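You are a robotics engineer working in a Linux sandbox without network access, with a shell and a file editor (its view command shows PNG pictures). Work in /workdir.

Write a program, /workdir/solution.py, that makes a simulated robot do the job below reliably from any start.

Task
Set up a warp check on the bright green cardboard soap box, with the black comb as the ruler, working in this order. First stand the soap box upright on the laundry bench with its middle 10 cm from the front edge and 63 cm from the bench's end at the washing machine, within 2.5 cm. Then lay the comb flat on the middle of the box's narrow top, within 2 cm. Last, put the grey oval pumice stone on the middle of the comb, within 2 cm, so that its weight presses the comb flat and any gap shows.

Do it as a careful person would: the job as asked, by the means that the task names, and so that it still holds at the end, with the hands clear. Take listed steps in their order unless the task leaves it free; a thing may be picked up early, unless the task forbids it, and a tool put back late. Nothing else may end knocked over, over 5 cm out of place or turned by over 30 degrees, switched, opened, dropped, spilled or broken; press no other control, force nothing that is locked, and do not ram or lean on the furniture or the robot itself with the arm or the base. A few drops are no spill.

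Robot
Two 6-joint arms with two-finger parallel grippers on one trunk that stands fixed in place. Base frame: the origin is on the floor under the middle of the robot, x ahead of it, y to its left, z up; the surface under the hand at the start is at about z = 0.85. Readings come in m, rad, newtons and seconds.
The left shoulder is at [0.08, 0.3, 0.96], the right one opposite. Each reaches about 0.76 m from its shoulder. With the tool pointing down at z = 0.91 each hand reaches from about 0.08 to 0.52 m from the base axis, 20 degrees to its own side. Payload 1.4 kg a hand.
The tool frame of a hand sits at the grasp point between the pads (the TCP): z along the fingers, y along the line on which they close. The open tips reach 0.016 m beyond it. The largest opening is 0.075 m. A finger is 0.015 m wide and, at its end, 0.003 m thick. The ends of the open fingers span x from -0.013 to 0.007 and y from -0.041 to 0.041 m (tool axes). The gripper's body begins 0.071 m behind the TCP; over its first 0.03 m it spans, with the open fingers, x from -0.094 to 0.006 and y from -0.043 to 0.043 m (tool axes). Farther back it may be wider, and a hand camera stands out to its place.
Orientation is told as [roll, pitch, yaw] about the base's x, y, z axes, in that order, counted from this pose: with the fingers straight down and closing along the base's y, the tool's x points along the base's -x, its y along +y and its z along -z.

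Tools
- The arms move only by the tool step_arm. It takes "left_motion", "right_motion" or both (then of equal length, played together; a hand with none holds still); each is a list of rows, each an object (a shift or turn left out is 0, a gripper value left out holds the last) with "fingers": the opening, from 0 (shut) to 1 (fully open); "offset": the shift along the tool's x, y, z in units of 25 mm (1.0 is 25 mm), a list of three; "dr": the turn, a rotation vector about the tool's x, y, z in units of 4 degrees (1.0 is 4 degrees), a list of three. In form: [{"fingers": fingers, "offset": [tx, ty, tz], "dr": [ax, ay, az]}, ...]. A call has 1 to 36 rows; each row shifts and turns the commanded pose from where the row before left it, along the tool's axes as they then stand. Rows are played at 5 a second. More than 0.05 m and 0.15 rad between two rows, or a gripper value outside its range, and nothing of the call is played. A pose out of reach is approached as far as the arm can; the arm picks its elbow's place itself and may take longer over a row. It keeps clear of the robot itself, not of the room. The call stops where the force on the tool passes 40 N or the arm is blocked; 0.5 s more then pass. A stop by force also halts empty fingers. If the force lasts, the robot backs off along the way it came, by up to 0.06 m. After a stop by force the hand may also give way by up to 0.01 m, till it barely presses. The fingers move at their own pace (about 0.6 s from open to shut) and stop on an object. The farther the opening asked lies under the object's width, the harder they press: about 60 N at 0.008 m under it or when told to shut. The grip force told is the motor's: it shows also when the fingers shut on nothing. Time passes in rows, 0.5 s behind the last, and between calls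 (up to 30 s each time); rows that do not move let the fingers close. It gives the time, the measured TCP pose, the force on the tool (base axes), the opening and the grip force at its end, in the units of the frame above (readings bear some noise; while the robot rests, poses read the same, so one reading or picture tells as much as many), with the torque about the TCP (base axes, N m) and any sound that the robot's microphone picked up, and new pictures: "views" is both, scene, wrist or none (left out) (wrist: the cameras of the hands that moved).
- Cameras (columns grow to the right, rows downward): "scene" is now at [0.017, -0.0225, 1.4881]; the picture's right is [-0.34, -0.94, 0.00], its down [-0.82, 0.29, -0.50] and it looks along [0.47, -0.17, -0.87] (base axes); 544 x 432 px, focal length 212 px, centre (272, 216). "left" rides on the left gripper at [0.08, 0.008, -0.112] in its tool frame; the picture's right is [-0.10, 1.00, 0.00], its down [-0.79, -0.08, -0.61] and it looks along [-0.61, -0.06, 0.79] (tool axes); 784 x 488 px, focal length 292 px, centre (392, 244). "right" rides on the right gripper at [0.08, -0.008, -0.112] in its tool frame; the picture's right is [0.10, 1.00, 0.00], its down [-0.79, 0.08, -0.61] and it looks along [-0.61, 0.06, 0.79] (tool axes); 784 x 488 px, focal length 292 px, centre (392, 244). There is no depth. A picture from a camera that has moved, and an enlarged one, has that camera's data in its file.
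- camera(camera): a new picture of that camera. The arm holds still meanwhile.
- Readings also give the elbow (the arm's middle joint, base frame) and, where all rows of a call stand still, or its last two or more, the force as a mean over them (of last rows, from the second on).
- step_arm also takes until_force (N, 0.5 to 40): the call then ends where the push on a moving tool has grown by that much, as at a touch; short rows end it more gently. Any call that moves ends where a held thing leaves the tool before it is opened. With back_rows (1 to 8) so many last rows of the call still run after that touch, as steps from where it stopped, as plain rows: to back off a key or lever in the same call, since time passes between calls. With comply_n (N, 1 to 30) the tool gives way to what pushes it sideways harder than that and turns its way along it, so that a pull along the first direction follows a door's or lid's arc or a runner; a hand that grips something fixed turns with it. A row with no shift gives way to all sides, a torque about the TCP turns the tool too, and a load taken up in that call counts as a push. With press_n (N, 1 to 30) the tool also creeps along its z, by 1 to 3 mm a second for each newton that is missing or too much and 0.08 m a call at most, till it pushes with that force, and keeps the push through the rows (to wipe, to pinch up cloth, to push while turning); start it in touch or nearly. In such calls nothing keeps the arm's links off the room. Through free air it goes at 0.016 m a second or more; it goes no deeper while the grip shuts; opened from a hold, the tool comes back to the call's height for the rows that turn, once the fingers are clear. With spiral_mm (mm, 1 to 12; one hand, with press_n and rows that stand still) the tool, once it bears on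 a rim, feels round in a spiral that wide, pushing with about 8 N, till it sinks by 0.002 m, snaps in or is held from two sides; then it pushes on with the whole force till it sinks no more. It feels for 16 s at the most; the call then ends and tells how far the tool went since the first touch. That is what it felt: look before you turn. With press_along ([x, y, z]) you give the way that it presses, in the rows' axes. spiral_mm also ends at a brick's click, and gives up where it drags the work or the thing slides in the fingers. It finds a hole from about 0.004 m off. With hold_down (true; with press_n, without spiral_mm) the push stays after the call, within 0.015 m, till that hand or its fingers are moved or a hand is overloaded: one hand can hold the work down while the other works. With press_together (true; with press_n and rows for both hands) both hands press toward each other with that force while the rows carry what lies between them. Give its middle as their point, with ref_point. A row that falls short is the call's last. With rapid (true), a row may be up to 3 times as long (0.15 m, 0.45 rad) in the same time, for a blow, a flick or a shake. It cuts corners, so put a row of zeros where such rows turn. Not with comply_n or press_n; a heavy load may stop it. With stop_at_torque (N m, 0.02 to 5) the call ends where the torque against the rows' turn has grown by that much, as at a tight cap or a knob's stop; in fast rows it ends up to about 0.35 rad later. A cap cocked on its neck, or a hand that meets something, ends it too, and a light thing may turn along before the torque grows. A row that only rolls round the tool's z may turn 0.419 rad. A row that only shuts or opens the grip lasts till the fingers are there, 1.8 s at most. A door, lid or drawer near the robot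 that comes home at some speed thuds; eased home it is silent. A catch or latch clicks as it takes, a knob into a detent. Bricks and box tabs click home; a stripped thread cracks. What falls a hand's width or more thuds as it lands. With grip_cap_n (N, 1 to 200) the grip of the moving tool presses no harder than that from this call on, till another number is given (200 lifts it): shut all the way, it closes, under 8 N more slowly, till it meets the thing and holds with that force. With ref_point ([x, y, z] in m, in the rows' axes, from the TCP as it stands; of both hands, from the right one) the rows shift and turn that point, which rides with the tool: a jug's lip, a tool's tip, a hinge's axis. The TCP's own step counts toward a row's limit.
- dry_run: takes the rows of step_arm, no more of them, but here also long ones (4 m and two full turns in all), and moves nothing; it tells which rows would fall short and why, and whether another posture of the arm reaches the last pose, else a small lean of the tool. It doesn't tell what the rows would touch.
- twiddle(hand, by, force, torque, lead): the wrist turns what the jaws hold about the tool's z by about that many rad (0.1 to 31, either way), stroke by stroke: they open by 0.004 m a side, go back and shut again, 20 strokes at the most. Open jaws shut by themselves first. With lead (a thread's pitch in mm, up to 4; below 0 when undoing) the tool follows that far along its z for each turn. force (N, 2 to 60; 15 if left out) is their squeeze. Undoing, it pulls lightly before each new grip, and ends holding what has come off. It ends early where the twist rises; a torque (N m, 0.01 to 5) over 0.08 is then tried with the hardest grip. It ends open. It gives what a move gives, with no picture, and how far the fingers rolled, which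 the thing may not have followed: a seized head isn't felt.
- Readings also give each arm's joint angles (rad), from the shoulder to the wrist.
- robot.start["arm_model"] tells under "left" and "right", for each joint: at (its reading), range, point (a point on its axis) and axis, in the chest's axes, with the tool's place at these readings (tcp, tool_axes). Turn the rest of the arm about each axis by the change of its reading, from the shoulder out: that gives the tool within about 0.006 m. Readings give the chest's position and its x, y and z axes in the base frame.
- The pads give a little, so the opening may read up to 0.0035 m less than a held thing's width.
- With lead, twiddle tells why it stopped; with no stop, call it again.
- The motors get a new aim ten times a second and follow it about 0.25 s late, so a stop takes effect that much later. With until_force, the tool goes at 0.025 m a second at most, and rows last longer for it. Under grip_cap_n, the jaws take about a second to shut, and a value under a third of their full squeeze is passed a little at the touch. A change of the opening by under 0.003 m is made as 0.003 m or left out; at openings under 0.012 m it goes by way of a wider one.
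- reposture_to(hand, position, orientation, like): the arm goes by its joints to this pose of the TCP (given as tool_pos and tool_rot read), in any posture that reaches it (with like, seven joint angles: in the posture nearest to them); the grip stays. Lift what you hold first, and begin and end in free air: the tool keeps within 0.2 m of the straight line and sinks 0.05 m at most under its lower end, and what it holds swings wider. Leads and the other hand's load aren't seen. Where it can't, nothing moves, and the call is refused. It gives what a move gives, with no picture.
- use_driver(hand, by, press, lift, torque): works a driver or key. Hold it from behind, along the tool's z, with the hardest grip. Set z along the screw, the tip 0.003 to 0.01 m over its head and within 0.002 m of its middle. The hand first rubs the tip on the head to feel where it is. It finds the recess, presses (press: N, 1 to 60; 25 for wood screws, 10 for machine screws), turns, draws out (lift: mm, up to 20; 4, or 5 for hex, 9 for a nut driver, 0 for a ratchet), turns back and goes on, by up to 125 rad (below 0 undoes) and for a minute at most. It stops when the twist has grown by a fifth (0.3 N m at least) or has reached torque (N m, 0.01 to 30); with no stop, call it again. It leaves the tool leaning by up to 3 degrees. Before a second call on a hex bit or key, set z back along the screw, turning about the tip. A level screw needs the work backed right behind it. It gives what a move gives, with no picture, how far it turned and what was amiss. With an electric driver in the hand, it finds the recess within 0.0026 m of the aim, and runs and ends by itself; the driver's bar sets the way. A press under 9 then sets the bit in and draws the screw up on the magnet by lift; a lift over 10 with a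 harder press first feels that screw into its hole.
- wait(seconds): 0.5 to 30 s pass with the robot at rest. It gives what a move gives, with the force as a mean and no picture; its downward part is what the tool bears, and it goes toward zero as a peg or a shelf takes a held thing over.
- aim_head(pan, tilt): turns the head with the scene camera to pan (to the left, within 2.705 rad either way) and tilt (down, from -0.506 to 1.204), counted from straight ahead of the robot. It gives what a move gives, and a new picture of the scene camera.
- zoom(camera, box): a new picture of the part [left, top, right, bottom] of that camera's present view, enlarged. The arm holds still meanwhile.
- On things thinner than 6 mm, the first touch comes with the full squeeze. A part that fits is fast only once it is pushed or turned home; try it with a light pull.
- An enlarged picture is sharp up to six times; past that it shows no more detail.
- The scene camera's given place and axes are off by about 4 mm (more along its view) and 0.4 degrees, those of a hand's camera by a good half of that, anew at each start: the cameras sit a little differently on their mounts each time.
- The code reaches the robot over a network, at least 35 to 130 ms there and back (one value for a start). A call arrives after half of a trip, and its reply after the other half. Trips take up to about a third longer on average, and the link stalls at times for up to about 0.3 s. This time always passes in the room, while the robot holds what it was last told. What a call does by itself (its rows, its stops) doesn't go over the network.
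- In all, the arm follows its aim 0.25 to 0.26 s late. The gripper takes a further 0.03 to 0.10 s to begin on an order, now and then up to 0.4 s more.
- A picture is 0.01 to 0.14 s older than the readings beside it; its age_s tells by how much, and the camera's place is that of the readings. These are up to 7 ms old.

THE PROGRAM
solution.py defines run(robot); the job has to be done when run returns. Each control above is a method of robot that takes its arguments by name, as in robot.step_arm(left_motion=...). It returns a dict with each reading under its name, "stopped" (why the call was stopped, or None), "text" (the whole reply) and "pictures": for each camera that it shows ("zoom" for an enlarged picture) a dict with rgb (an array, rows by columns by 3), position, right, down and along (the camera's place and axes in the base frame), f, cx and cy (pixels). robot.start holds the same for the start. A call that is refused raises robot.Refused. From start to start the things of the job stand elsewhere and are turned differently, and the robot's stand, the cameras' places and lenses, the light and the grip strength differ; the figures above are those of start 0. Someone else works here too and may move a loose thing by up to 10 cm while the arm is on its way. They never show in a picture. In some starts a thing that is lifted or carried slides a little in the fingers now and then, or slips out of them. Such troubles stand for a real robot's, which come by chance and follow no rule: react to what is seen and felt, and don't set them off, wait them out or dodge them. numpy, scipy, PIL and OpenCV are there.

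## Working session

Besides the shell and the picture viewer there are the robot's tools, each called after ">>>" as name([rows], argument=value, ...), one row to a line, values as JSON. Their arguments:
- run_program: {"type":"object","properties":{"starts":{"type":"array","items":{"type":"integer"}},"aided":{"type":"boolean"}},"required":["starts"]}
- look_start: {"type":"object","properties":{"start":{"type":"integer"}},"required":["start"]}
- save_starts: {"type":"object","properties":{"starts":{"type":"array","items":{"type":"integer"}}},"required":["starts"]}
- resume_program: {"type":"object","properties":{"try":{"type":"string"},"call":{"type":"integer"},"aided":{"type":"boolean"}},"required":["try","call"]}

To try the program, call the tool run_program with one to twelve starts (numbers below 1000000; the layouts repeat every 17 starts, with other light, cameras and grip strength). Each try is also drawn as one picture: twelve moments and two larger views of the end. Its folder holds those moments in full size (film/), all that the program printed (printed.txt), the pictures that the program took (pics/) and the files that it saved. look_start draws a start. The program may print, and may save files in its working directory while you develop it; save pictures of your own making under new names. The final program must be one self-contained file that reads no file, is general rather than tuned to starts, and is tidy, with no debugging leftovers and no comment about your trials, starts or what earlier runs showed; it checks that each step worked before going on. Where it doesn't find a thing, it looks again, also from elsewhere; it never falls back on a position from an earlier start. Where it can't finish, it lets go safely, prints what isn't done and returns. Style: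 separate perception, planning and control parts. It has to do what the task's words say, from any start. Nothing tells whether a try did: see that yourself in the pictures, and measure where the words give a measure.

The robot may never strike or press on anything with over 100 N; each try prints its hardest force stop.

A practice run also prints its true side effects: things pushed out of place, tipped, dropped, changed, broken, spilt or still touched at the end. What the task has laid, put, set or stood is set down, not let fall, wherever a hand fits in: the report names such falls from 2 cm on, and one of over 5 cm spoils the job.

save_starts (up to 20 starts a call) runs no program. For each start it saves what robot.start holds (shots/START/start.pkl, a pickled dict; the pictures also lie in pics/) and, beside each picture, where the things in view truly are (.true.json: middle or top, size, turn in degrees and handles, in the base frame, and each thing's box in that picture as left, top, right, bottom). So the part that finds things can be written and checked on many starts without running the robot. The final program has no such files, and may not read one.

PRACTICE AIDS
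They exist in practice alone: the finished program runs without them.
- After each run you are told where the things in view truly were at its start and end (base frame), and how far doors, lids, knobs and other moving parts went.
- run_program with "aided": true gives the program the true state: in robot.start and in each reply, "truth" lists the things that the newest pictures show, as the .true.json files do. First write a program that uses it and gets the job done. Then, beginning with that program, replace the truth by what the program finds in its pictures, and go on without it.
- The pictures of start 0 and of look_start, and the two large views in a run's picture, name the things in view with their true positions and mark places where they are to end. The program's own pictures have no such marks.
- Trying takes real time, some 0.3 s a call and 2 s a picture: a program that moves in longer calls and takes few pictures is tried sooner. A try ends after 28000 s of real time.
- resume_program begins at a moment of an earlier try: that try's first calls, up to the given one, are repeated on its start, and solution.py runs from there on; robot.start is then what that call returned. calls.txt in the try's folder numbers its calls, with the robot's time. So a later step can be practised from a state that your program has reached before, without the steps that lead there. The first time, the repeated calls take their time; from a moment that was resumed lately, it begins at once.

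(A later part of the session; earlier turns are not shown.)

View /workdir/runs/005_start0/fits.png

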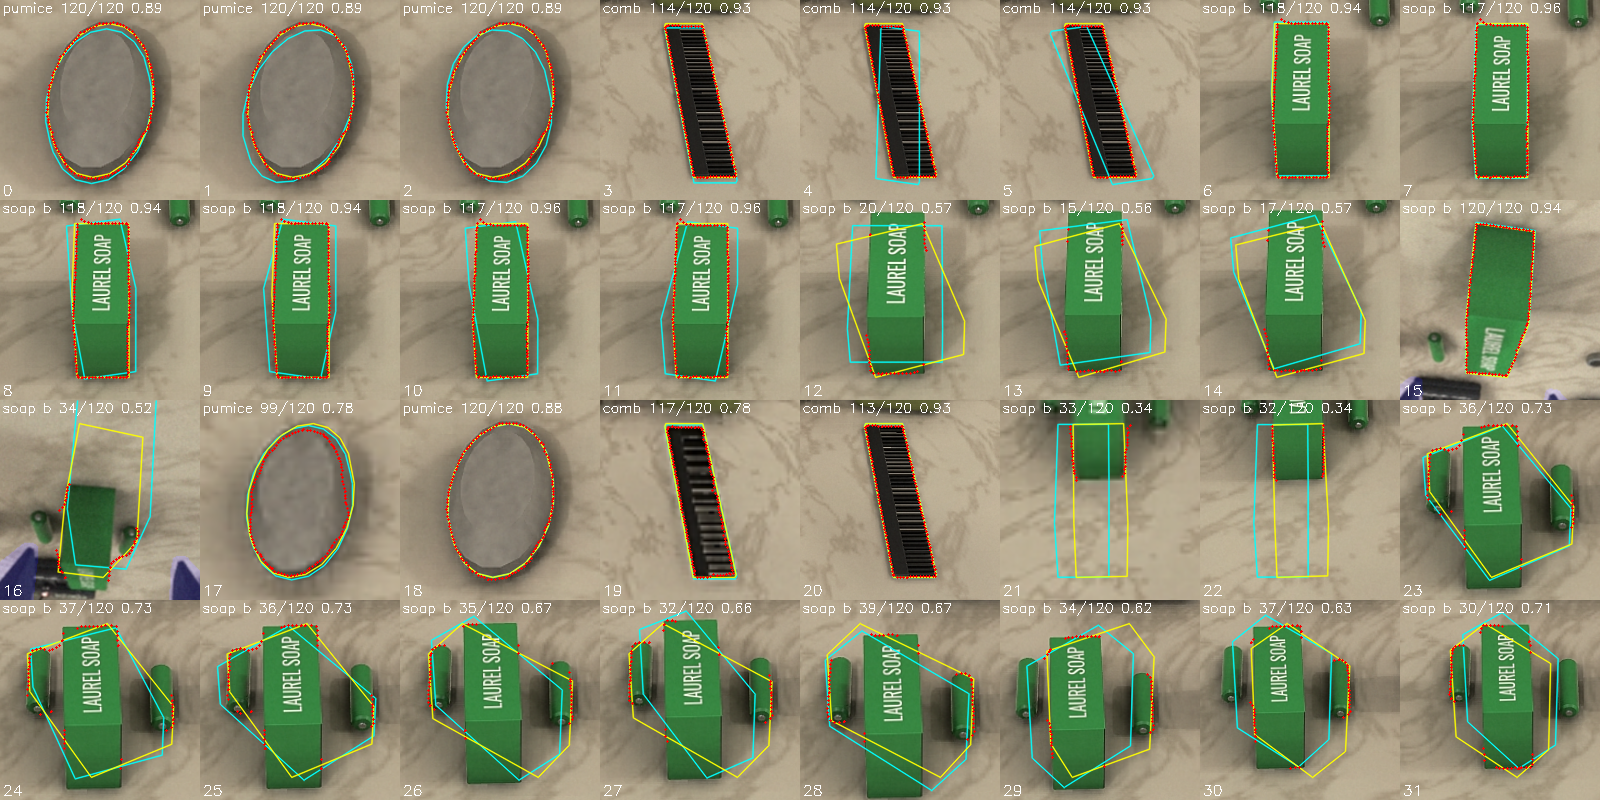

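```bash
cd /workdir && ls -la . src runs && wc -l src/*
```

```text
.:
total 164
drwxr-xr-x  8 agent agent  4096 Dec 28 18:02 .
drwxr-xr-x 22 root  root   4096 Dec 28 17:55 ..
-rw-r--r--  1 agent agent   405 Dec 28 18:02 build.py
-rw-r--r--  1 agent agent   980 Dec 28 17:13 dbgdraw.py
-rw-r--r--  1 agent agent  2722 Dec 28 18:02 dbgtail.py
-rw-r--r--  1 agent agent   615 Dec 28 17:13 lib.py
-rw-r--r--  1 agent agent   615 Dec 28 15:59 mont.py
drwxr-xr-x  2 agent agent  4096 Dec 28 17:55 pics
-rw-r--r--  1 agent agent  2781 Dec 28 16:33 probe2.py
-rw-r--r--  1 agent agent  1236 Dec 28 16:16 reg1.py
drwxr-xr-x  9 agent agent  4096 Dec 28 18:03 runs
drwxr-xr-x 19 agent agent  4096 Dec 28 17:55 shots
-rw-r--r--  1 agent agent 63221 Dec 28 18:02 solution.py
drwxr-xr-x  2 agent agent  4096 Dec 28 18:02 src
drwxr-xr-x  3 agent agent  4096 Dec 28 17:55 start0
-rw-r--r--  1 agent agent  1138 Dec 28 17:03 t1.py
-rw-r--r--  1 agent agent  2835 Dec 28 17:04 t2.py
-rw-r--r--  1 agent agent   905 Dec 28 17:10 t3.py
-rw-r--r--  1 agent agent  1585 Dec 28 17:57 t4.py
-rw-r--r--  1 agent agent   290 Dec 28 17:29 t5.py
-rw-r--r--  1 agent agent   304 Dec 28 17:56 t6.py
-rw-r--r--  1 agent agent  1453 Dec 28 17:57 t7.py
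-rw-r--r--  1 agent agent   952 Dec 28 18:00 t8.py
-rw-r--r--  1 agent agent   821 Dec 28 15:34 tab.py
drwxr-xr-x  2 agent agent  4096 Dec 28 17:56 v

runs:
total 36
drwxr-xr-x 9 agent agent 4096 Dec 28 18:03 .
drwxr-xr-x 8 agent agent 4096 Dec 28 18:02 ..
drwxr-xr-x 2 agent agent 4096 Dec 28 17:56 002_start0
drwxr-xr-x 3 agent agent 4096 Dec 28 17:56 003_start12
drwxr-xr-x 2 agent agent 4096 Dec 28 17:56 004_start0
drwxr-xr-x 2 agent agent 4096 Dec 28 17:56 004_start12
drwxr-xr-x 2 agent agent 4096 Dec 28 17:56 004_start4
drwxr-xr-x 2 agent agent 4096 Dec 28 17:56 004_start7
drwxr-xr-x 4 agent agent 4096 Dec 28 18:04 005_start0

src:
total 80
drwxr-xr-x 2 agent agent  4096 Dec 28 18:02 .
drwxr-xr-x 8 agent agent  4096 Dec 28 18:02 ..
-rw-r--r-- 1 agent agent  4561 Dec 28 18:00 a_head.py
-rw-r--r-- 1 agent agent 10120 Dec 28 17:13 b_views.py
-rw-r--r-- 1 agent agent 14109 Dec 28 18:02 c_things.py
-rw-r--r-- 1 agent agent 12895 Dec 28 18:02 d_plan.py
-rw-r--r-- 1 agent agent  7573 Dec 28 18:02 e_control.py
-rw-r--r-- 1 agent agent 10259 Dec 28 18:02 f_job.py
  139 src/a_head.py
  237 src/b_views.py
  299 src/c_things.py
  285 src/d_plan.py
  162 src/e_control.py
  223 src/f_job.py
 1345 total
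```

```bash
cd /workdir && cat src/a_head.py src/b_views.py
```

```text
"""Warp check: stand the soap box at its mark, lay the comb on it, weigh it with the pumice.

The head camera maps the veins of the bench top. Matching a hand camera's picture to that
map gives the hand's true pose, which the motor readings miss by some degrees.
"""
import itertools
from collections import namedtuple
from dataclasses import dataclass, replace

import cv2
import numpy as np
from scipy import ndimage
from scipy.optimize import least_squares
from scipy.spatial.transform import Rotation

# ======================================================================================
# The job and its geometry (metres, radians, newtons)
# ======================================================================================

BENCH_Z = 0.85
FROM_FRONT = 0.10
FROM_END = 0.63

HANDS = ("right", "left")
MAX_OPENING = 0.075
TOOL_DOWN = np.diag([-1.0, 1.0, -1.0])
UP = np.array([0.0, 0.0, 1.0])


def turn(rotation_vector):
    return Rotation.from_rotvec(rotation_vector).as_matrix()


def turn_of(matrix):
    return Rotation.from_matrix(matrix).as_rotvec()


def wrap_half(angle):
    """The same line's direction within a quarter turn of zero."""
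    return (angle + np.pi / 2) % np.pi - np.pi / 2


@dataclass(frozen=True)
class Pose:
    R: np.ndarray
    p: np.ndarray

    @staticmethod
    def level(x, y, z, yaw):
        return Pose(turn([0, 0, yaw]), np.array([x, y, z], float))

    def __matmul__(self, other):
        return Pose(self.R @ other.R, self.R @ other.p + self.p)

    def inverse(self):
        return Pose(self.R.T, -self.R.T @ self.p)

    def apply(self, points):
        return np.asarray(points) @ self.R.T + self.p

    def shifted(self, shift):
        return Pose(self.R, self.p + shift)

    def nudged(self, step):
        """Shifted by step[:3] and turned in place by step[3:], both in the outer axes."""
        return Pose(turn(step[3:]) @ self.R, self.p + step[:3])

    def step_to(self, other):
        return np.r_[other.p - self.p, turn_of(other.R @ self.R.T)]

    @property
    def yaw(self):
        return np.arctan2(self.R[1, 0], self.R[0, 0])


IDENTITY = Pose(np.eye(3), np.zeros(3))


def block(xs, ys, zs):
    return np.array(list(itertools.product(xs, ys, zs)), float)


@dataclass(frozen=True, eq=False)
class Thing:
    """A convex thing; its x runs along its length and the fingers close along its y."""
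    name: str
    size: np.ndarray
    shape: np.ndarray      # corner points, as fractions of the size
    opening: float         # of the fingers as they come down round it
    tip_height: float      # of the fingertips over its underside
    grip_force: float
    tolerance: float

    @property
    def points(self):
        return self.shape * self.size

    def bottom(self, pose):
        return pose.apply(self.points)[:, 2].min()

    def top(self, pose):
        return pose.apply(self.points)[:, 2].max()


CUBOID = block(*[(-0.5, 0.5)] * 3)
DOMED_OVAL = np.array([(r * np.cos(a), r * np.sin(a), z)
                       for r, z in ((0.4, -0.5), (0.49, -0.27), (0.49, 0.05), (0.32, 0.5))
                       for a in np.linspace(0, 2 * np.pi, 20, endpoint=False)])

BOX = Thing("soap box", np.array([0.085, 0.034, 0.058]), CUBOID,
            opening=0.064, tip_height=0.020, grip_force=12, tolerance=0.025)
COMB = Thing("comb", np.array([0.166, 0.034, 0.004]), CUBOID,
             opening=0.050, tip_height=0.0005, grip_force=20, tolerance=0.02)
STONE = Thing("pumice stone", np.array([0.086, 0.052, 0.028]), DOMED_OVAL,
              opening=0.075, tip_height=0.003, grip_force=20, tolerance=0.02)
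STACK = (BOX, COMB, STONE)

TIP = np.array([0.005, 0.0, 0.016])
FINGER_LEAN = np.radians(22)


def tip_marks(opening):
    """The two fingertips, in the tool's axes, as the hand's camera sees them."""
    return np.array([[0.007, side * (opening / 2 + 0.0018), 0.015] for side in (-1, 1)])


def hand_parts(opening):
    """Corner points of the fingers, the rail and the motor in the tool's axes."""
    profile = ((0.007, 0.016, 0.004), (0.001, 0.015, 0.004), (0.009, -0.039, 0.021),
               (-0.040, -0.031, 0.018), (0.010, -0.071, 0.027), (-0.060, -0.071, 0.027))
    fingers = [np.array([(x, side * (opening / 2 + y), z) for x, z, thickness in profile
                         for y in (0, thickness)]) for side in (-1, 1)]
    return fingers + [block((-0.094, 0.010), (-0.055, 0.055), (-0.101, -0.060)),
                      block((-0.080, -0.010), (-0.035, 0.035), (-0.20, -0.10))]


HAND_CAMERA = block((0.068, 0.104), (-0.024, 0.024), (-0.138, -0.102))


# ======================================================================================
# Perception: cameras and the bench top
# ======================================================================================

CELL = 0.001


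@dataclass(frozen=True)
class View:
    """A picture and the pinhole camera (axes: right, down, along) that took it."""
    rgb: np.ndarray
    pose: Pose
    focal: float
    centre: np.ndarray

    @staticmethod
    def of(picture):
        axes = np.column_stack([picture[key] for key in ("right", "down", "along")])
        pose = Pose(turn(turn_of(axes)), np.array(picture["position"], float))
        centre = np.array([picture["cx"], picture["cy"]]) - 0.5
        return View(np.asarray(picture["rgb"]), pose, picture["f"], centre)

    def at(self, pose):
        return replace(self, pose=pose)

    @property
    def size(self):
        return np.array(self.rgb.shape[1::-1])

    def project(self, points):
        local = self.pose.inverse().apply(points)
        return self.centre + self.focal * local[..., :2] / np.maximum(local[..., 2:], 0.005)

    def rays(self, pixels):
        flat = (np.asarray(pixels, float) - self.centre) / self.focal
        return np.concatenate([flat, np.ones_like(flat[..., :1])], -1) @ self.pose.R.T

    def ground(self, pixels, z=BENCH_Z):
        """Where the rays through these pixels meet the level plane at z."""
        rays = self.rays(pixels)
        return self.pose.p + rays * (z - self.pose.p[2]) / np.minimum(rays[..., 2:], -1e-3)


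class Grid:
    """A raster on the bench top; rows run along x and columns along y."""

    def __init__(self, x0, x1, y0, y1):
        self.origin = np.round(np.array([x0, y0]) / CELL) * CELL
        self.shape = (round((x1 - x0) / CELL), round((y1 - y0) / CELL))

    def points(self, cells=None):
        if cells is None:
            cells = np.stack(np.indices(self.shape), -1)
        xy = self.origin + np.asarray(cells) * CELL
        return np.concatenate([xy, np.full_like(xy[..., :1], BENCH_Z)], -1)

    def cells(self, points):
        return (np.asarray(points)[..., :2] - self.origin) / CELL

    def corners(self):
        return self.points(list(itertools.product((0, self.shape[0]), (0, self.shape[1]))))

    def rectify(self, view):
        """The picture as seen from straight above, and the cells that it covers."""
        pixels = np.clip(view.project(self.points()), -9, 9999).astype(np.float32)
        smooth = blur(view.rgb, 0.7)
        covered = ((pixels > 1) & (pixels < view.size - 2)).all(-1)
        return cv2.remap(smooth, pixels, None, cv2.INTER_LINEAR), covered


def blur(image, sigma):
    return cv2.GaussianBlur(image.astype(np.float32), (0, 0), sigma)


def grow(mask, radius):
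    """The mask grown by so many pixels, or shrunk where the radius is negative."""
    disc = cv2.getStructuringElement(cv2.MORPH_ELLIPSE, (2 * abs(radius) + 1,) * 2)
    return (cv2.dilate if radius > 0 else cv2.erode)(mask.astype(np.uint8), disc) > 0


def tones(rgb):
    """Log brightness, warmth (red over blue) and greenness of each pixel."""
    r, g, b = np.moveaxis(np.log(np.asarray(rgb, np.float32) + 0.5), -1, 0)
    return np.stack([(r + g + b) / 3, r - b, g - (r + b) / 2], -1)


def bench_tone(samples):
    """The commonest tone among pixels that mostly show the bench top."""
    samples = samples[::max(1, len(samples) // 20000)]
    samples = samples[samples[:, 0] > np.percentile(samples[:, 0], 85) - 0.6]
    tone = np.median(samples, 0)
    for _ in range(2):
        distance = np.linalg.norm(samples[:, 1:] - tone[1:], axis=1)
        tone = np.median(samples[distance <= np.percentile(distance, 60)], 0)
    return tone


def bench_like(relative):
    """Which tones, counted from the bench's own, may be its top in light or shade."""
    bright, warm, green = np.moveaxis(relative, -1, 0)
    return (bright > -0.7) & (np.abs(warm) < 0.2) & (np.abs(green) < 0.07)


def veins(rgb, covered):
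    """The fine pattern of the bench top in a rectified picture; zero off the bare top."""
    if covered.sum() < 1000:
        return np.zeros(covered.shape, np.float32)
    tone = tones(blur(rgb, 1.0))
    bare = grow(covered & bench_like(tone - bench_tone(tone[covered])), -3)
    bright = tone[..., 0]
    pattern = bright - blur(bright * bare, 4.0) / np.maximum(blur(bare, 4.0), 1e-3)
    return (np.tanh(pattern / 0.06) * bare).astype(np.float32)


def peak_of(scores):
    """The sub-pixel peak of a correlation surface, its height and its sharpness matrix."""
    i, j = np.unravel_index(scores.argmax(), scores.shape)
    if not (0 < i < scores.shape[0] - 1 and 0 < j < scores.shape[1] - 1):
        return None
    s = scores[i - 1:i + 2, j - 1:j + 2].astype(float)
    mixed = (s[0, 2] + s[2, 0] - s[0, 0] - s[2, 2]) / 4
    sharp = np.array([[2 * s[1, 1] - s[0, 1] - s[2, 1], mixed],
                      [mixed, 2 * s[1, 1] - s[1, 0] - s[1, 2]]])
    if np.linalg.det(sharp) < 1e-5:
        return None
    offset = np.linalg.solve(sharp, [(s[2, 1] - s[0, 1]) / 2, (s[1, 2] - s[1, 0]) / 2])
    return np.array([i, j]) + np.clip(offset, -1.5, 1.5), s[1, 1], sharp


def match_patches(moving, fixed, half, search, stride, least_score):
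    """Cells of one vein pattern, their places in the other, and a 2 x 2 weight for each."""
    padded = np.pad(fixed, search)
    found = []
    for i, j in itertools.product(*(range(half, n - half, stride) for n in moving.shape)):
        patch = moving[i - half:i + half + 1, j - half:j + half + 1]
        window = padded[i - half:i + half + 2 * search + 1, j - half:j + half + 2 * search + 1]
        if np.count_nonzero(patch) < 0.7 * patch.size or not window.any():
            continue
        peak = peak_of(cv2.matchTemplate(window, patch, cv2.TM_CCOEFF_NORMED))
        if peak and least_score < peak[1] < 1:
            place, score, sharp = peak
            weight = np.linalg.cholesky(sharp / (0.15 * (1.15 - score))).T
            found.append(((i, j), place - search + (i, j), weight))
    return [np.array(column, float) for column in zip(*found)] or [np.zeros((0, 2))] * 3


def weighted_gaps(weights, points, targets):
    """Gaps on the bench top, in about cells, with each patch's vague direction played down."""
    return np.einsum("nij,nj->ni", weights, (points - targets)[:, :2] / CELL)


def calibrate_head(views, grid):
    """The head camera's offset on its mount, from views of one area at several head poses."""
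    spread = np.r_[0.004, 0.004, 0.007, [np.radians(0.4)] * 3]
    offset = np.zeros(6)

    def corrected(step):
        return [view.at(view.pose @ IDENTITY.nudged(step)) for view in views]

    for search in (24, 5):
        now = corrected(offset)
        patterns = [veins(*grid.rectify(view)) for view in now]
        pairs = []
        for k in range(1, len(views)):
            cells, places, weights = match_patches(patterns[k], patterns[0], 20, search, 20, 0.55)
            if len(cells) >= 12:
                pairs.append((k, now[k].project(grid.points(cells)),
                              now[0].project(grid.points(places)), weights))

        def misfit(step):
            trial = corrected(step)
            gaps = [weighted_gaps(weights, trial[k].ground(own), trial[0].ground(first)).ravel()
                    for k, own, first, weights in pairs]
            return np.concatenate(gaps + [0.5 * step / spread])

        offset = least_squares(misfit, offset, loss="soft_l1", f_scale=0.5, x_scale=spread).x
    return IDENTITY.nudged(offset)


class BenchMap:
    """The bench top from above, put together from head pictures."""

    def __init__(self, grid):
        self.grid = grid
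        self.pattern = np.zeros(grid.shape, np.float32)
        self.count = np.zeros(grid.shape, np.float32)

    def add(self, view):
        pattern = veins(*self.grid.rectify(view))
        seen = pattern != 0
        self.count += seen
        self.pattern[seen] += (pattern - self.pattern)[seen] / self.count[seen]

    def crop(self, grid):
        i, j = np.round(self.grid.cells(grid.origin))
        shift = np.float32([[1, 0, -j], [0, 1, -i]])
        return cv2.warpAffine(self.pattern, shift, grid.shape[::-1], flags=cv2.INTER_NEAREST)

    def locate(self, view):
        """The true pose of a hand camera that is roughly at view.pose, or None."""
        x, y, _ = view.pose.p + 0.12 * view.pose.R[:, 2]
        grid = Grid(x - 0.22, x + 0.22, y - 0.26, y + 0.26)
        fixed = self.crop(grid)
        for half, search, slack in ((22, 36, 4.0), (18, 9, 1.5), (16, 4, 1.0)):
            rgb, covered = grid.rectify(view)
            away = np.linalg.norm(grid.points() - view.pose.p, axis=-1)
            covered &= away < 3.2 * (view.pose.p[2] - BENCH_Z)
            cells, places, weights = match_patches(veins(rgb, covered), fixed,
                                                   half, search, 14, 0.4)
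            if len(cells) < 12:
                return None
            pose, agreeing = fit_camera(view, view.project(grid.points(cells)),
                                        grid.points(places), weights, slack)
            view = view.at(pose)
        trace("locate", len(cells), agreeing)  # DEBUG
        return view.pose if agreeing >= max(18, 0.5 * len(cells)) else None


def fit_camera(view, pixels, targets, weights, slack):
    """The camera pose that puts pixels on their bench points, and how many of them agree."""
    spread = np.r_[[0.015] * 3, [np.radians(5)] * 3]
    _, keep = cv2.findHomography(view.ground(pixels)[:, :2] / CELL, targets[:, :2] / CELL,
                                 cv2.RANSAC, 2 * slack, maxIters=5000)
    keep = keep.ravel() > 0

    def gaps(step):
        return weighted_gaps(weights, view.at(view.pose.nudged(step)).ground(pixels), targets)

    def misfit(step):
        return np.r_[gaps(step)[keep].ravel() / slack, 0.2 * step / spread]

    step = np.zeros(6)
    for loss in ("soft_l1", "cauchy"):
        step = least_squares(misfit, step, loss=loss, f_scale=0.5, x_scale=spread).x
    return view.pose.nudged(step), int((np.linalg.norm(gaps(step), axis=1) < slack).sum())
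```

```bash
cd /workdir && cat src/c_things.py
```

```text
@dataclass(frozen=True)
class Bench:
    """The top's front corner at the washing machine; x points inward, y along the front."""
    corner: Pose

    @property
    def mark(self):
        return self.corner.apply([FROM_FRONT, FROM_END, 0])

    def depth(self, points):
        """How far points lie behind the front edge."""
        return self.corner.inverse().apply(points)[..., 0]

    def in_work_area(self, point):
        depth, along, _ = self.corner.inverse().apply(point)
        return -0.02 < depth < 0.38 and along > 0 and abs(point[1]) < 0.65


def sample(image, pixels):
    return cv2.remap(image, pixels.astype(np.float32), None, cv2.INTER_LINEAR,
                     borderMode=cv2.BORDER_REPLICATE)


def tones_along(view, frame, xs, ys):
    """The picture's tones on a raster in the level plane of a frame."""
    points = frame.apply(block(xs, ys, [0]).reshape(len(xs), len(ys), 3))
    return tones(sample(blur(view.rgb, 0.7), view.project(points)))


def find_front_edge(view, y_middle):
    """A frame on the innermost long straight line of the bench's front (x inward), or None."""
    xs, ys = np.arange(0.20, 0.55, CELL), np.arange(-0.2, 0.2, 0.003)
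    best = None
    for yaw in np.radians(np.arange(-12, 12.1, 0.2)):
        frame = Pose.level(0, y_middle, BENCH_Z, yaw)
        tone = tones_along(view, frame, xs, ys)
        steps = np.array_split(tone[4:] - tone[:-4], 9, axis=1)
        lines = np.linalg.norm(np.median([part.mean(1) for part in steps], axis=0), axis=1)
        if best is None or (lines ** 2).sum() > (best[0] ** 2).sum():
            best = lines, frame
    lines, frame = best
    trace("front", lines.max(), np.median(lines))  # DEBUG
    if lines.max() < 0.07:
        return None
    last = np.flatnonzero(lines > max(0.06, 0.25 * lines.max()))[-1]
    first = max(last - 6, 0)
    return frame @ IDENTITY.shifted([xs[2 + first + lines[first:last + 1].argmax()], 0, 0])


def find_bench_end(view, front):
    """Follows the front edge to the right, to where the warm top meets the white machine."""
    xs, ys = np.arange(0.06, 0.30, 0.003), np.arange(-0.25, -1.0, -CELL)
    bright, warm, _ = np.median(tones_along(view, front, xs, ys), axis=0).T
    for k in range(25, len(ys) - 70):
        top, beyond = np.median(warm[k - 25:k - 5]), np.median(warm[k + 35:k + 70])
        drops = bright[k - 6:k + 7] - bright[k - 2:k + 11]
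        if 0.1 < top - beyond < 0.5 and drops.argmax() == 4 and drops[4] > 0.15:
            return Bench(front @ IDENTITY.shifted([0, ys[k], 0]))
    return None


# ======================================================================================
# Perception: the things and the fingers
# ======================================================================================


def outline(view, points):
    """The convex outline of points in a picture, with the outward normal of each side."""
    pixels = view.project(points)
    order = cv2.convexHull(pixels.astype(np.float32), returnPoints=False).ravel()
    corners = pixels[order]
    sides = np.roll(corners, -1, 0) - corners
    return corners, sides[:, ::-1] * (1, -1) / np.linalg.norm(sides, axis=1)[:, None]


def silhouette(view, *bodies):
    mask = np.zeros(view.rgb.shape[:2], np.uint8)
    for points in bodies:
        corners = np.clip(outline(view, points)[0], -8000, 8000)
        cv2.fillConvexPoly(mask, np.round(corners * 4).astype(np.int32), 1, shift=2)
    return mask > 0


def ramp(values, zero, one):
    return np.clip((values - zero) / (one - zero), 0, 1).astype(np.float32)


def bench_colour(view):
    """The colour of the bench top in a picture that shows the work area."""
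    pixels = np.stack(np.meshgrid(*(np.arange(0, n, 4) for n in view.size)), -1)
    x, y, _ = np.moveaxis(view.ground(pixels), -1, 0)
    on_bench = (x > 0.33) & (x < 0.75) & (np.abs(y) < 0.55)
    tone = tones(blur(view.rgb, 1.5)[::4, ::4])
    bright, warm, green = bench_tone(tone[on_bench] if on_bench.sum() > 200
                                     else tone.reshape(-1, 3))
    return np.exp(bright + np.array([1, 0, -1]) * warm / 2 + np.array([-1, 2, -1]) * green / 3)


def likeness(thing, view, near):
    """For each pixel, from 0 to 1, how much it looks like the thing at about that place."""
    per_mm = view.focal * 0.001 / max(view.pose.inverse().apply(near)[2], 0.05)
    balanced = (view.rgb + 0.5) / bench_colour(view)

    def filled(image, millimetres):
        width = 2 * round(millimetres * per_mm / 2) + 1
        disc = cv2.getStructuringElement(cv2.MORPH_ELLIPSE, (max(width, 3),) * 2)
        return cv2.morphologyEx(image, cv2.MORPH_CLOSE, disc)

    r, g, b = np.moveaxis(blur(balanced, 0.8), -1, 0)
    green = ramp((g - np.maximum(r, b)) / (g + 0.1), 0.03, 0.33)
    dark = ramp(np.maximum(g, r), 0.6, 0.28)
    if thing is BOX:
        return filled(green, 16)
    if thing is COMB:
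        return filled(dark * (1 - green), 4)
    red, _, blue = np.moveaxis(blur(balanced, max(1.2, 1.0 * per_mm)), -1, 0)
    warm = np.log(red / blue)
    plain = (g > 0.6) & (np.abs(warm) < 0.1) & (green < 0.2)
    small = [cv2.resize(np.float32(image), None, fx=1 / 8, fy=1 / 8, interpolation=cv2.INTER_AREA)
             for image in (warm * plain, plain)]
    total, count = (blur(image, 5 * per_mm) for image in small)
    warm -= cv2.resize(total / (count + 0.01), tuple(view.size))
    return (ramp(warm, 0, -0.065) * ramp(warm, -0.35, -0.22) * (1 - green)
            * ramp(g, 0.17, 0.26) * ramp(g, 1.15, 1.0))


def edge_points(view, image, hidden, points, reach):
    """Looks across a body's outline, reach metres each way, for the step out of its likeness.

    Gives the steps' pixels and the number of places on the outline that were in sight.
    """
    corners, normals = outline(view, points)
    scale = view.focal / max(view.pose.inverse().apply(points.mean(0))[2], 0.05)
    closed = np.vstack([corners, corners[:1]])
    lengths = np.r_[0, np.linalg.norm(np.diff(closed, axis=0), axis=1).cumsum()]
    stations = (np.arange(120) + 0.5) * lengths[-1] / 120
    places = np.column_stack([np.interp(stations, lengths, axis) for axis in closed.T])
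    normals = normals[np.searchsorted(lengths, stations) - 1]

    span, band = max(3, round(reach * scale)), max(2, round(0.003 * scale))
    offsets = np.arange(-span - band, span + band + 1)
    pixels = places[:, None] + offsets[:, None] * normals[:, None]
    blind = (sample(np.float32(hidden), pixels) > 0) | ((pixels < 0) | (pixels > view.size)).any(-1)
    blind = ndimage.maximum_filter1d(blind, 2 * band + 1)[:, band:-band]
    side = np.arange(1.0, band + 1) / np.arange(1, band + 1).sum()
    steps = ndimage.correlate1d(sample(image, pixels), np.r_[side, 0, -side[::-1]])
    offsets, rows = offsets[band:-band], np.arange(len(places))
    scores = np.where(blind, 0, steps[:, band:-band])
    best = (scores * (1 - 0.3 * (offsets / span) ** 2)).argmax(1)
    before, peak, after = (steps[rows, best + band + k] for k in (-1, 0, 1))
    fine = np.clip((after - before) / np.maximum(2 * (2 * peak - before - after), 1e-6), -1, 1)
    in_sight = ~blind[:, span]
    found = in_sight & (scores[rows, best] > 0.3)
    return (places + (offsets[best] + fine)[:, None] * normals)[found], int(in_sight.sum())


def outside_by(view, points, pixels):
    """How many pixels each of these lies outside a body's outline."""
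    corners, normals = outline(view, points)
    return (pixels @ normals.T - (corners * normals).sum(1)).max(1)


RESTING = np.array([0.02, 0.02, 0, 0, 0, 0.4])
HELD = np.array([0.01, 0.001, 0.01, 0.03, 0.25, 0.05])

Fit = namedtuple("Fit", "pose support")


def fit_outline(thing, view, guess, spread, covers=(), reach=0.012, axes=np.eye(3)):
    """The thing's Fit near a guess, from its outline; None if the picture doesn't show it.

    spread tells how far the guess may be shifted along the axes and turned about them; covers
    are the corner points of the bodies that may hide the thing.
    """
    image = likeness(thing, view, guess.p)
    hidden = grow(silhouette(view, *covers), 3)
    inside = silhouette(view, guess.apply(thing.points)) & ~hidden
    if inside.sum() < 30:
        return None
    image = ramp(image, 0, max(np.percentile(image[inside], 65), 0.5))
    pixel = max(1.0, view.focal * 0.001 / max(view.pose.inverse().apply(guess.p)[2], 0.05))
    free = np.kron(np.eye(2), axes) @ np.diag(spread)[:, spread > 0]
    amounts = np.zeros(free.shape[1])

    def body(values):
        return guess.nudged(free @ values).apply(thing.points)

    def misfit(values, edges, slack):
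        return np.r_[outside_by(view, body(values), edges) / slack, values]

    for search, loss in ((reach, "soft_l1"), (reach * 0.6, "soft_l1"),
                         (0.004, "cauchy"), (0.003, "cauchy")):
        edges, in_sight = edge_points(view, image, hidden, body(amounts), search)
        if len(edges) < 10:
            trace("fit", thing, view, guess, None, edges, hidden, image, 0, in_sight, 0)  # DEBUG
            return None
        amounts = least_squares(misfit, amounts, loss=loss, args=(edges, pixel), max_nfev=25).x
    agreeing = (np.abs(outside_by(view, body(amounts), edges)) < 2 * pixel).sum()
    inside = silhouette(view, body(amounts)) & ~hidden
    filled = image[inside].sum() / max(inside.sum(), 1)
    pose = guess.nudged(free @ amounts)
    trace("fit", thing, view, guess, pose, edges, hidden, image, agreeing, in_sight, filled)  # DEBUG
    if agreeing < max(10, 0.6 * in_sight) or filled < 0.7:
        return None
    return Fit(pose, agreeing / in_sight * filled)


def attitudes(thing):
    """The ways in which the thing can lie on the bench, the proper one first."""
    tipped = ([np.pi / 2, 0, 0], [0, np.pi / 2, 0]) if thing is BOX else ()
    return [np.eye(3)] + [turn(vector) for vector in tipped]


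def search_bench(thing, view, bench, covers=()):
    """Rough poses of whatever on the bench has the thing's colour and shape, best first."""
    hidden = silhouette(view, *covers)
    mask = (likeness(thing, view, bench.mark) > 0.45) & ~hidden
    labels, count = ndimage.label(grow(grow(mask, -1), 1))
    found = []
    for label in range(1, count + 1):
        blob = labels == label
        middle = np.array(ndimage.center_of_mass(blob))[::-1]
        if blob.sum() < 80 or not bench.in_work_area(view.ground(middle)):
            continue
        if thing is STONE and np.median(view.rgb[blob] / bench_colour(view)) < 0.42:
            continue
        for attitude in attitudes(thing):
            place = view.ground(middle, BENCH_Z - thing.bottom(Pose(attitude, np.zeros(3))))
            trials = []
            for yaw in np.radians(range(-90, 90, 10)):
                pose = Pose(turn([0, 0, yaw]) @ attitude, place)
                model = silhouette(view, pose.apply(thing.points)) & ~hidden
                trials.append(((model & blob).sum() / (model | blob).sum(), pose))
            trials.sort(key=lambda trial: -trial[0])
            found += [trial for trial in trials[:3] if trial[0] > 0.4]
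    trace("search", thing.name, [round(float(f[0]), 2) for f in found])  # DEBUG
    return [pose for _, pose in sorted(found, key=lambda trial: -trial[0])]


def find_clutter(view, bench, known):
    """Blocks (pose, size) round all else that lies on the front part of the bench."""
    grid = Grid(0.2, 0.85, -0.6, 0.55)
    rgb, covered = grid.rectify(view)
    depth = bench.depth(grid.points())
    explained = sample(np.float32(grow(silhouette(view, *known), 5)), view.project(grid.points()))
    other = ~bench_like(tones(blur(rgb, 1.5)) - tones(bench_colour(view)))
    other &= covered & (depth > 0.01) & (depth < 0.42) & (explained == 0)
    contours, _ = cv2.findContours(np.uint8(other), cv2.RETR_EXTERNAL, cv2.CHAIN_APPROX_SIMPLE)
    blocks = []
    for contour in contours:
        if cv2.contourArea(contour) > 150:
            middle, sides, angle = cv2.minAreaRect(contour[:, 0, ::-1].copy())
            size = np.r_[sides, min(35, *sides)] * CELL
            x, y, z = grid.points(middle)
            blocks.append((Pose.level(x, y, z + size[2] / 2, np.radians(angle)), size))
    return blocks


def looks_bare(view, footprint, covers):
    """Whether the part of a patch of the bench top that is in sight is free of things."""
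    patch = silhouette(view, footprint) & ~grow(silhouette(view, *covers), 6)
    other = ~bench_like(tones(blur(view.rgb, 1.5)[patch]) - tones(bench_colour(view)) + (0.2, 0, 0))
    trace("bare", int(patch.sum()), int(other.sum()))  # DEBUG
    return other.sum() < max(0.06 * patch.sum(), 60)


def find_tip(view, guess):
    """The pixel of a fingertip near a guess, or None if it doesn't stand out cleanly."""
    half, fine = 24, 4
    u, v = np.round(guess).astype(int) - half
    grey = view.rgb[v:v + 2 * half + 12, u:u + 2 * half].mean(-1)
    grey = cv2.resize(blur(grey, 0.6), None, fx=fine, fy=fine, interpolation=cv2.INTER_CUBIC)
    finger, behind = np.percentile(grey, (8, 70))
    labels, _ = ndimage.label(grey < (finger + behind) / 2)
    if behind < 1.8 * finger or not labels[-1].any():
        return None
    blob = labels == np.bincount(labels[-1])[1:].argmax() + 1
    widths = blob.sum(1) / fine
    top = np.argmax(widths >= 2.5)
    if not 2 * fine < top < len(widths) - 13 * fine:
        return None
    if not (7.5 < widths[top + 4 * fine] < 11.2 and 15 < widths[top + 12 * fine] < 20):
        return None
    column = np.flatnonzero(blob[top + 2 * fine]).mean()
    return np.array([u, v]) + (np.array([column, top]) + 0.5) / fine - 0.5


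def camera_shift(view, opening):
    """How far a hand's camera sits from its stated place (view in tool axes), or None."""
    marks = tip_marks(opening)
    tips = [find_tip(view, pixel) for pixel in view.project(marks)]
    if any(tip is None for tip in tips):
        return None
    rays = view.rays(tips)
    depths = np.linalg.lstsq(np.c_[-rays[0], rays[1]], marks[1] - marks[0], rcond=None)[0]
    shifts = marks - view.pose.p - rays * depths[:, None]
    return shifts.mean(0) if np.linalg.norm(shifts[0] - shifts[1]) < 0.001 else None
```

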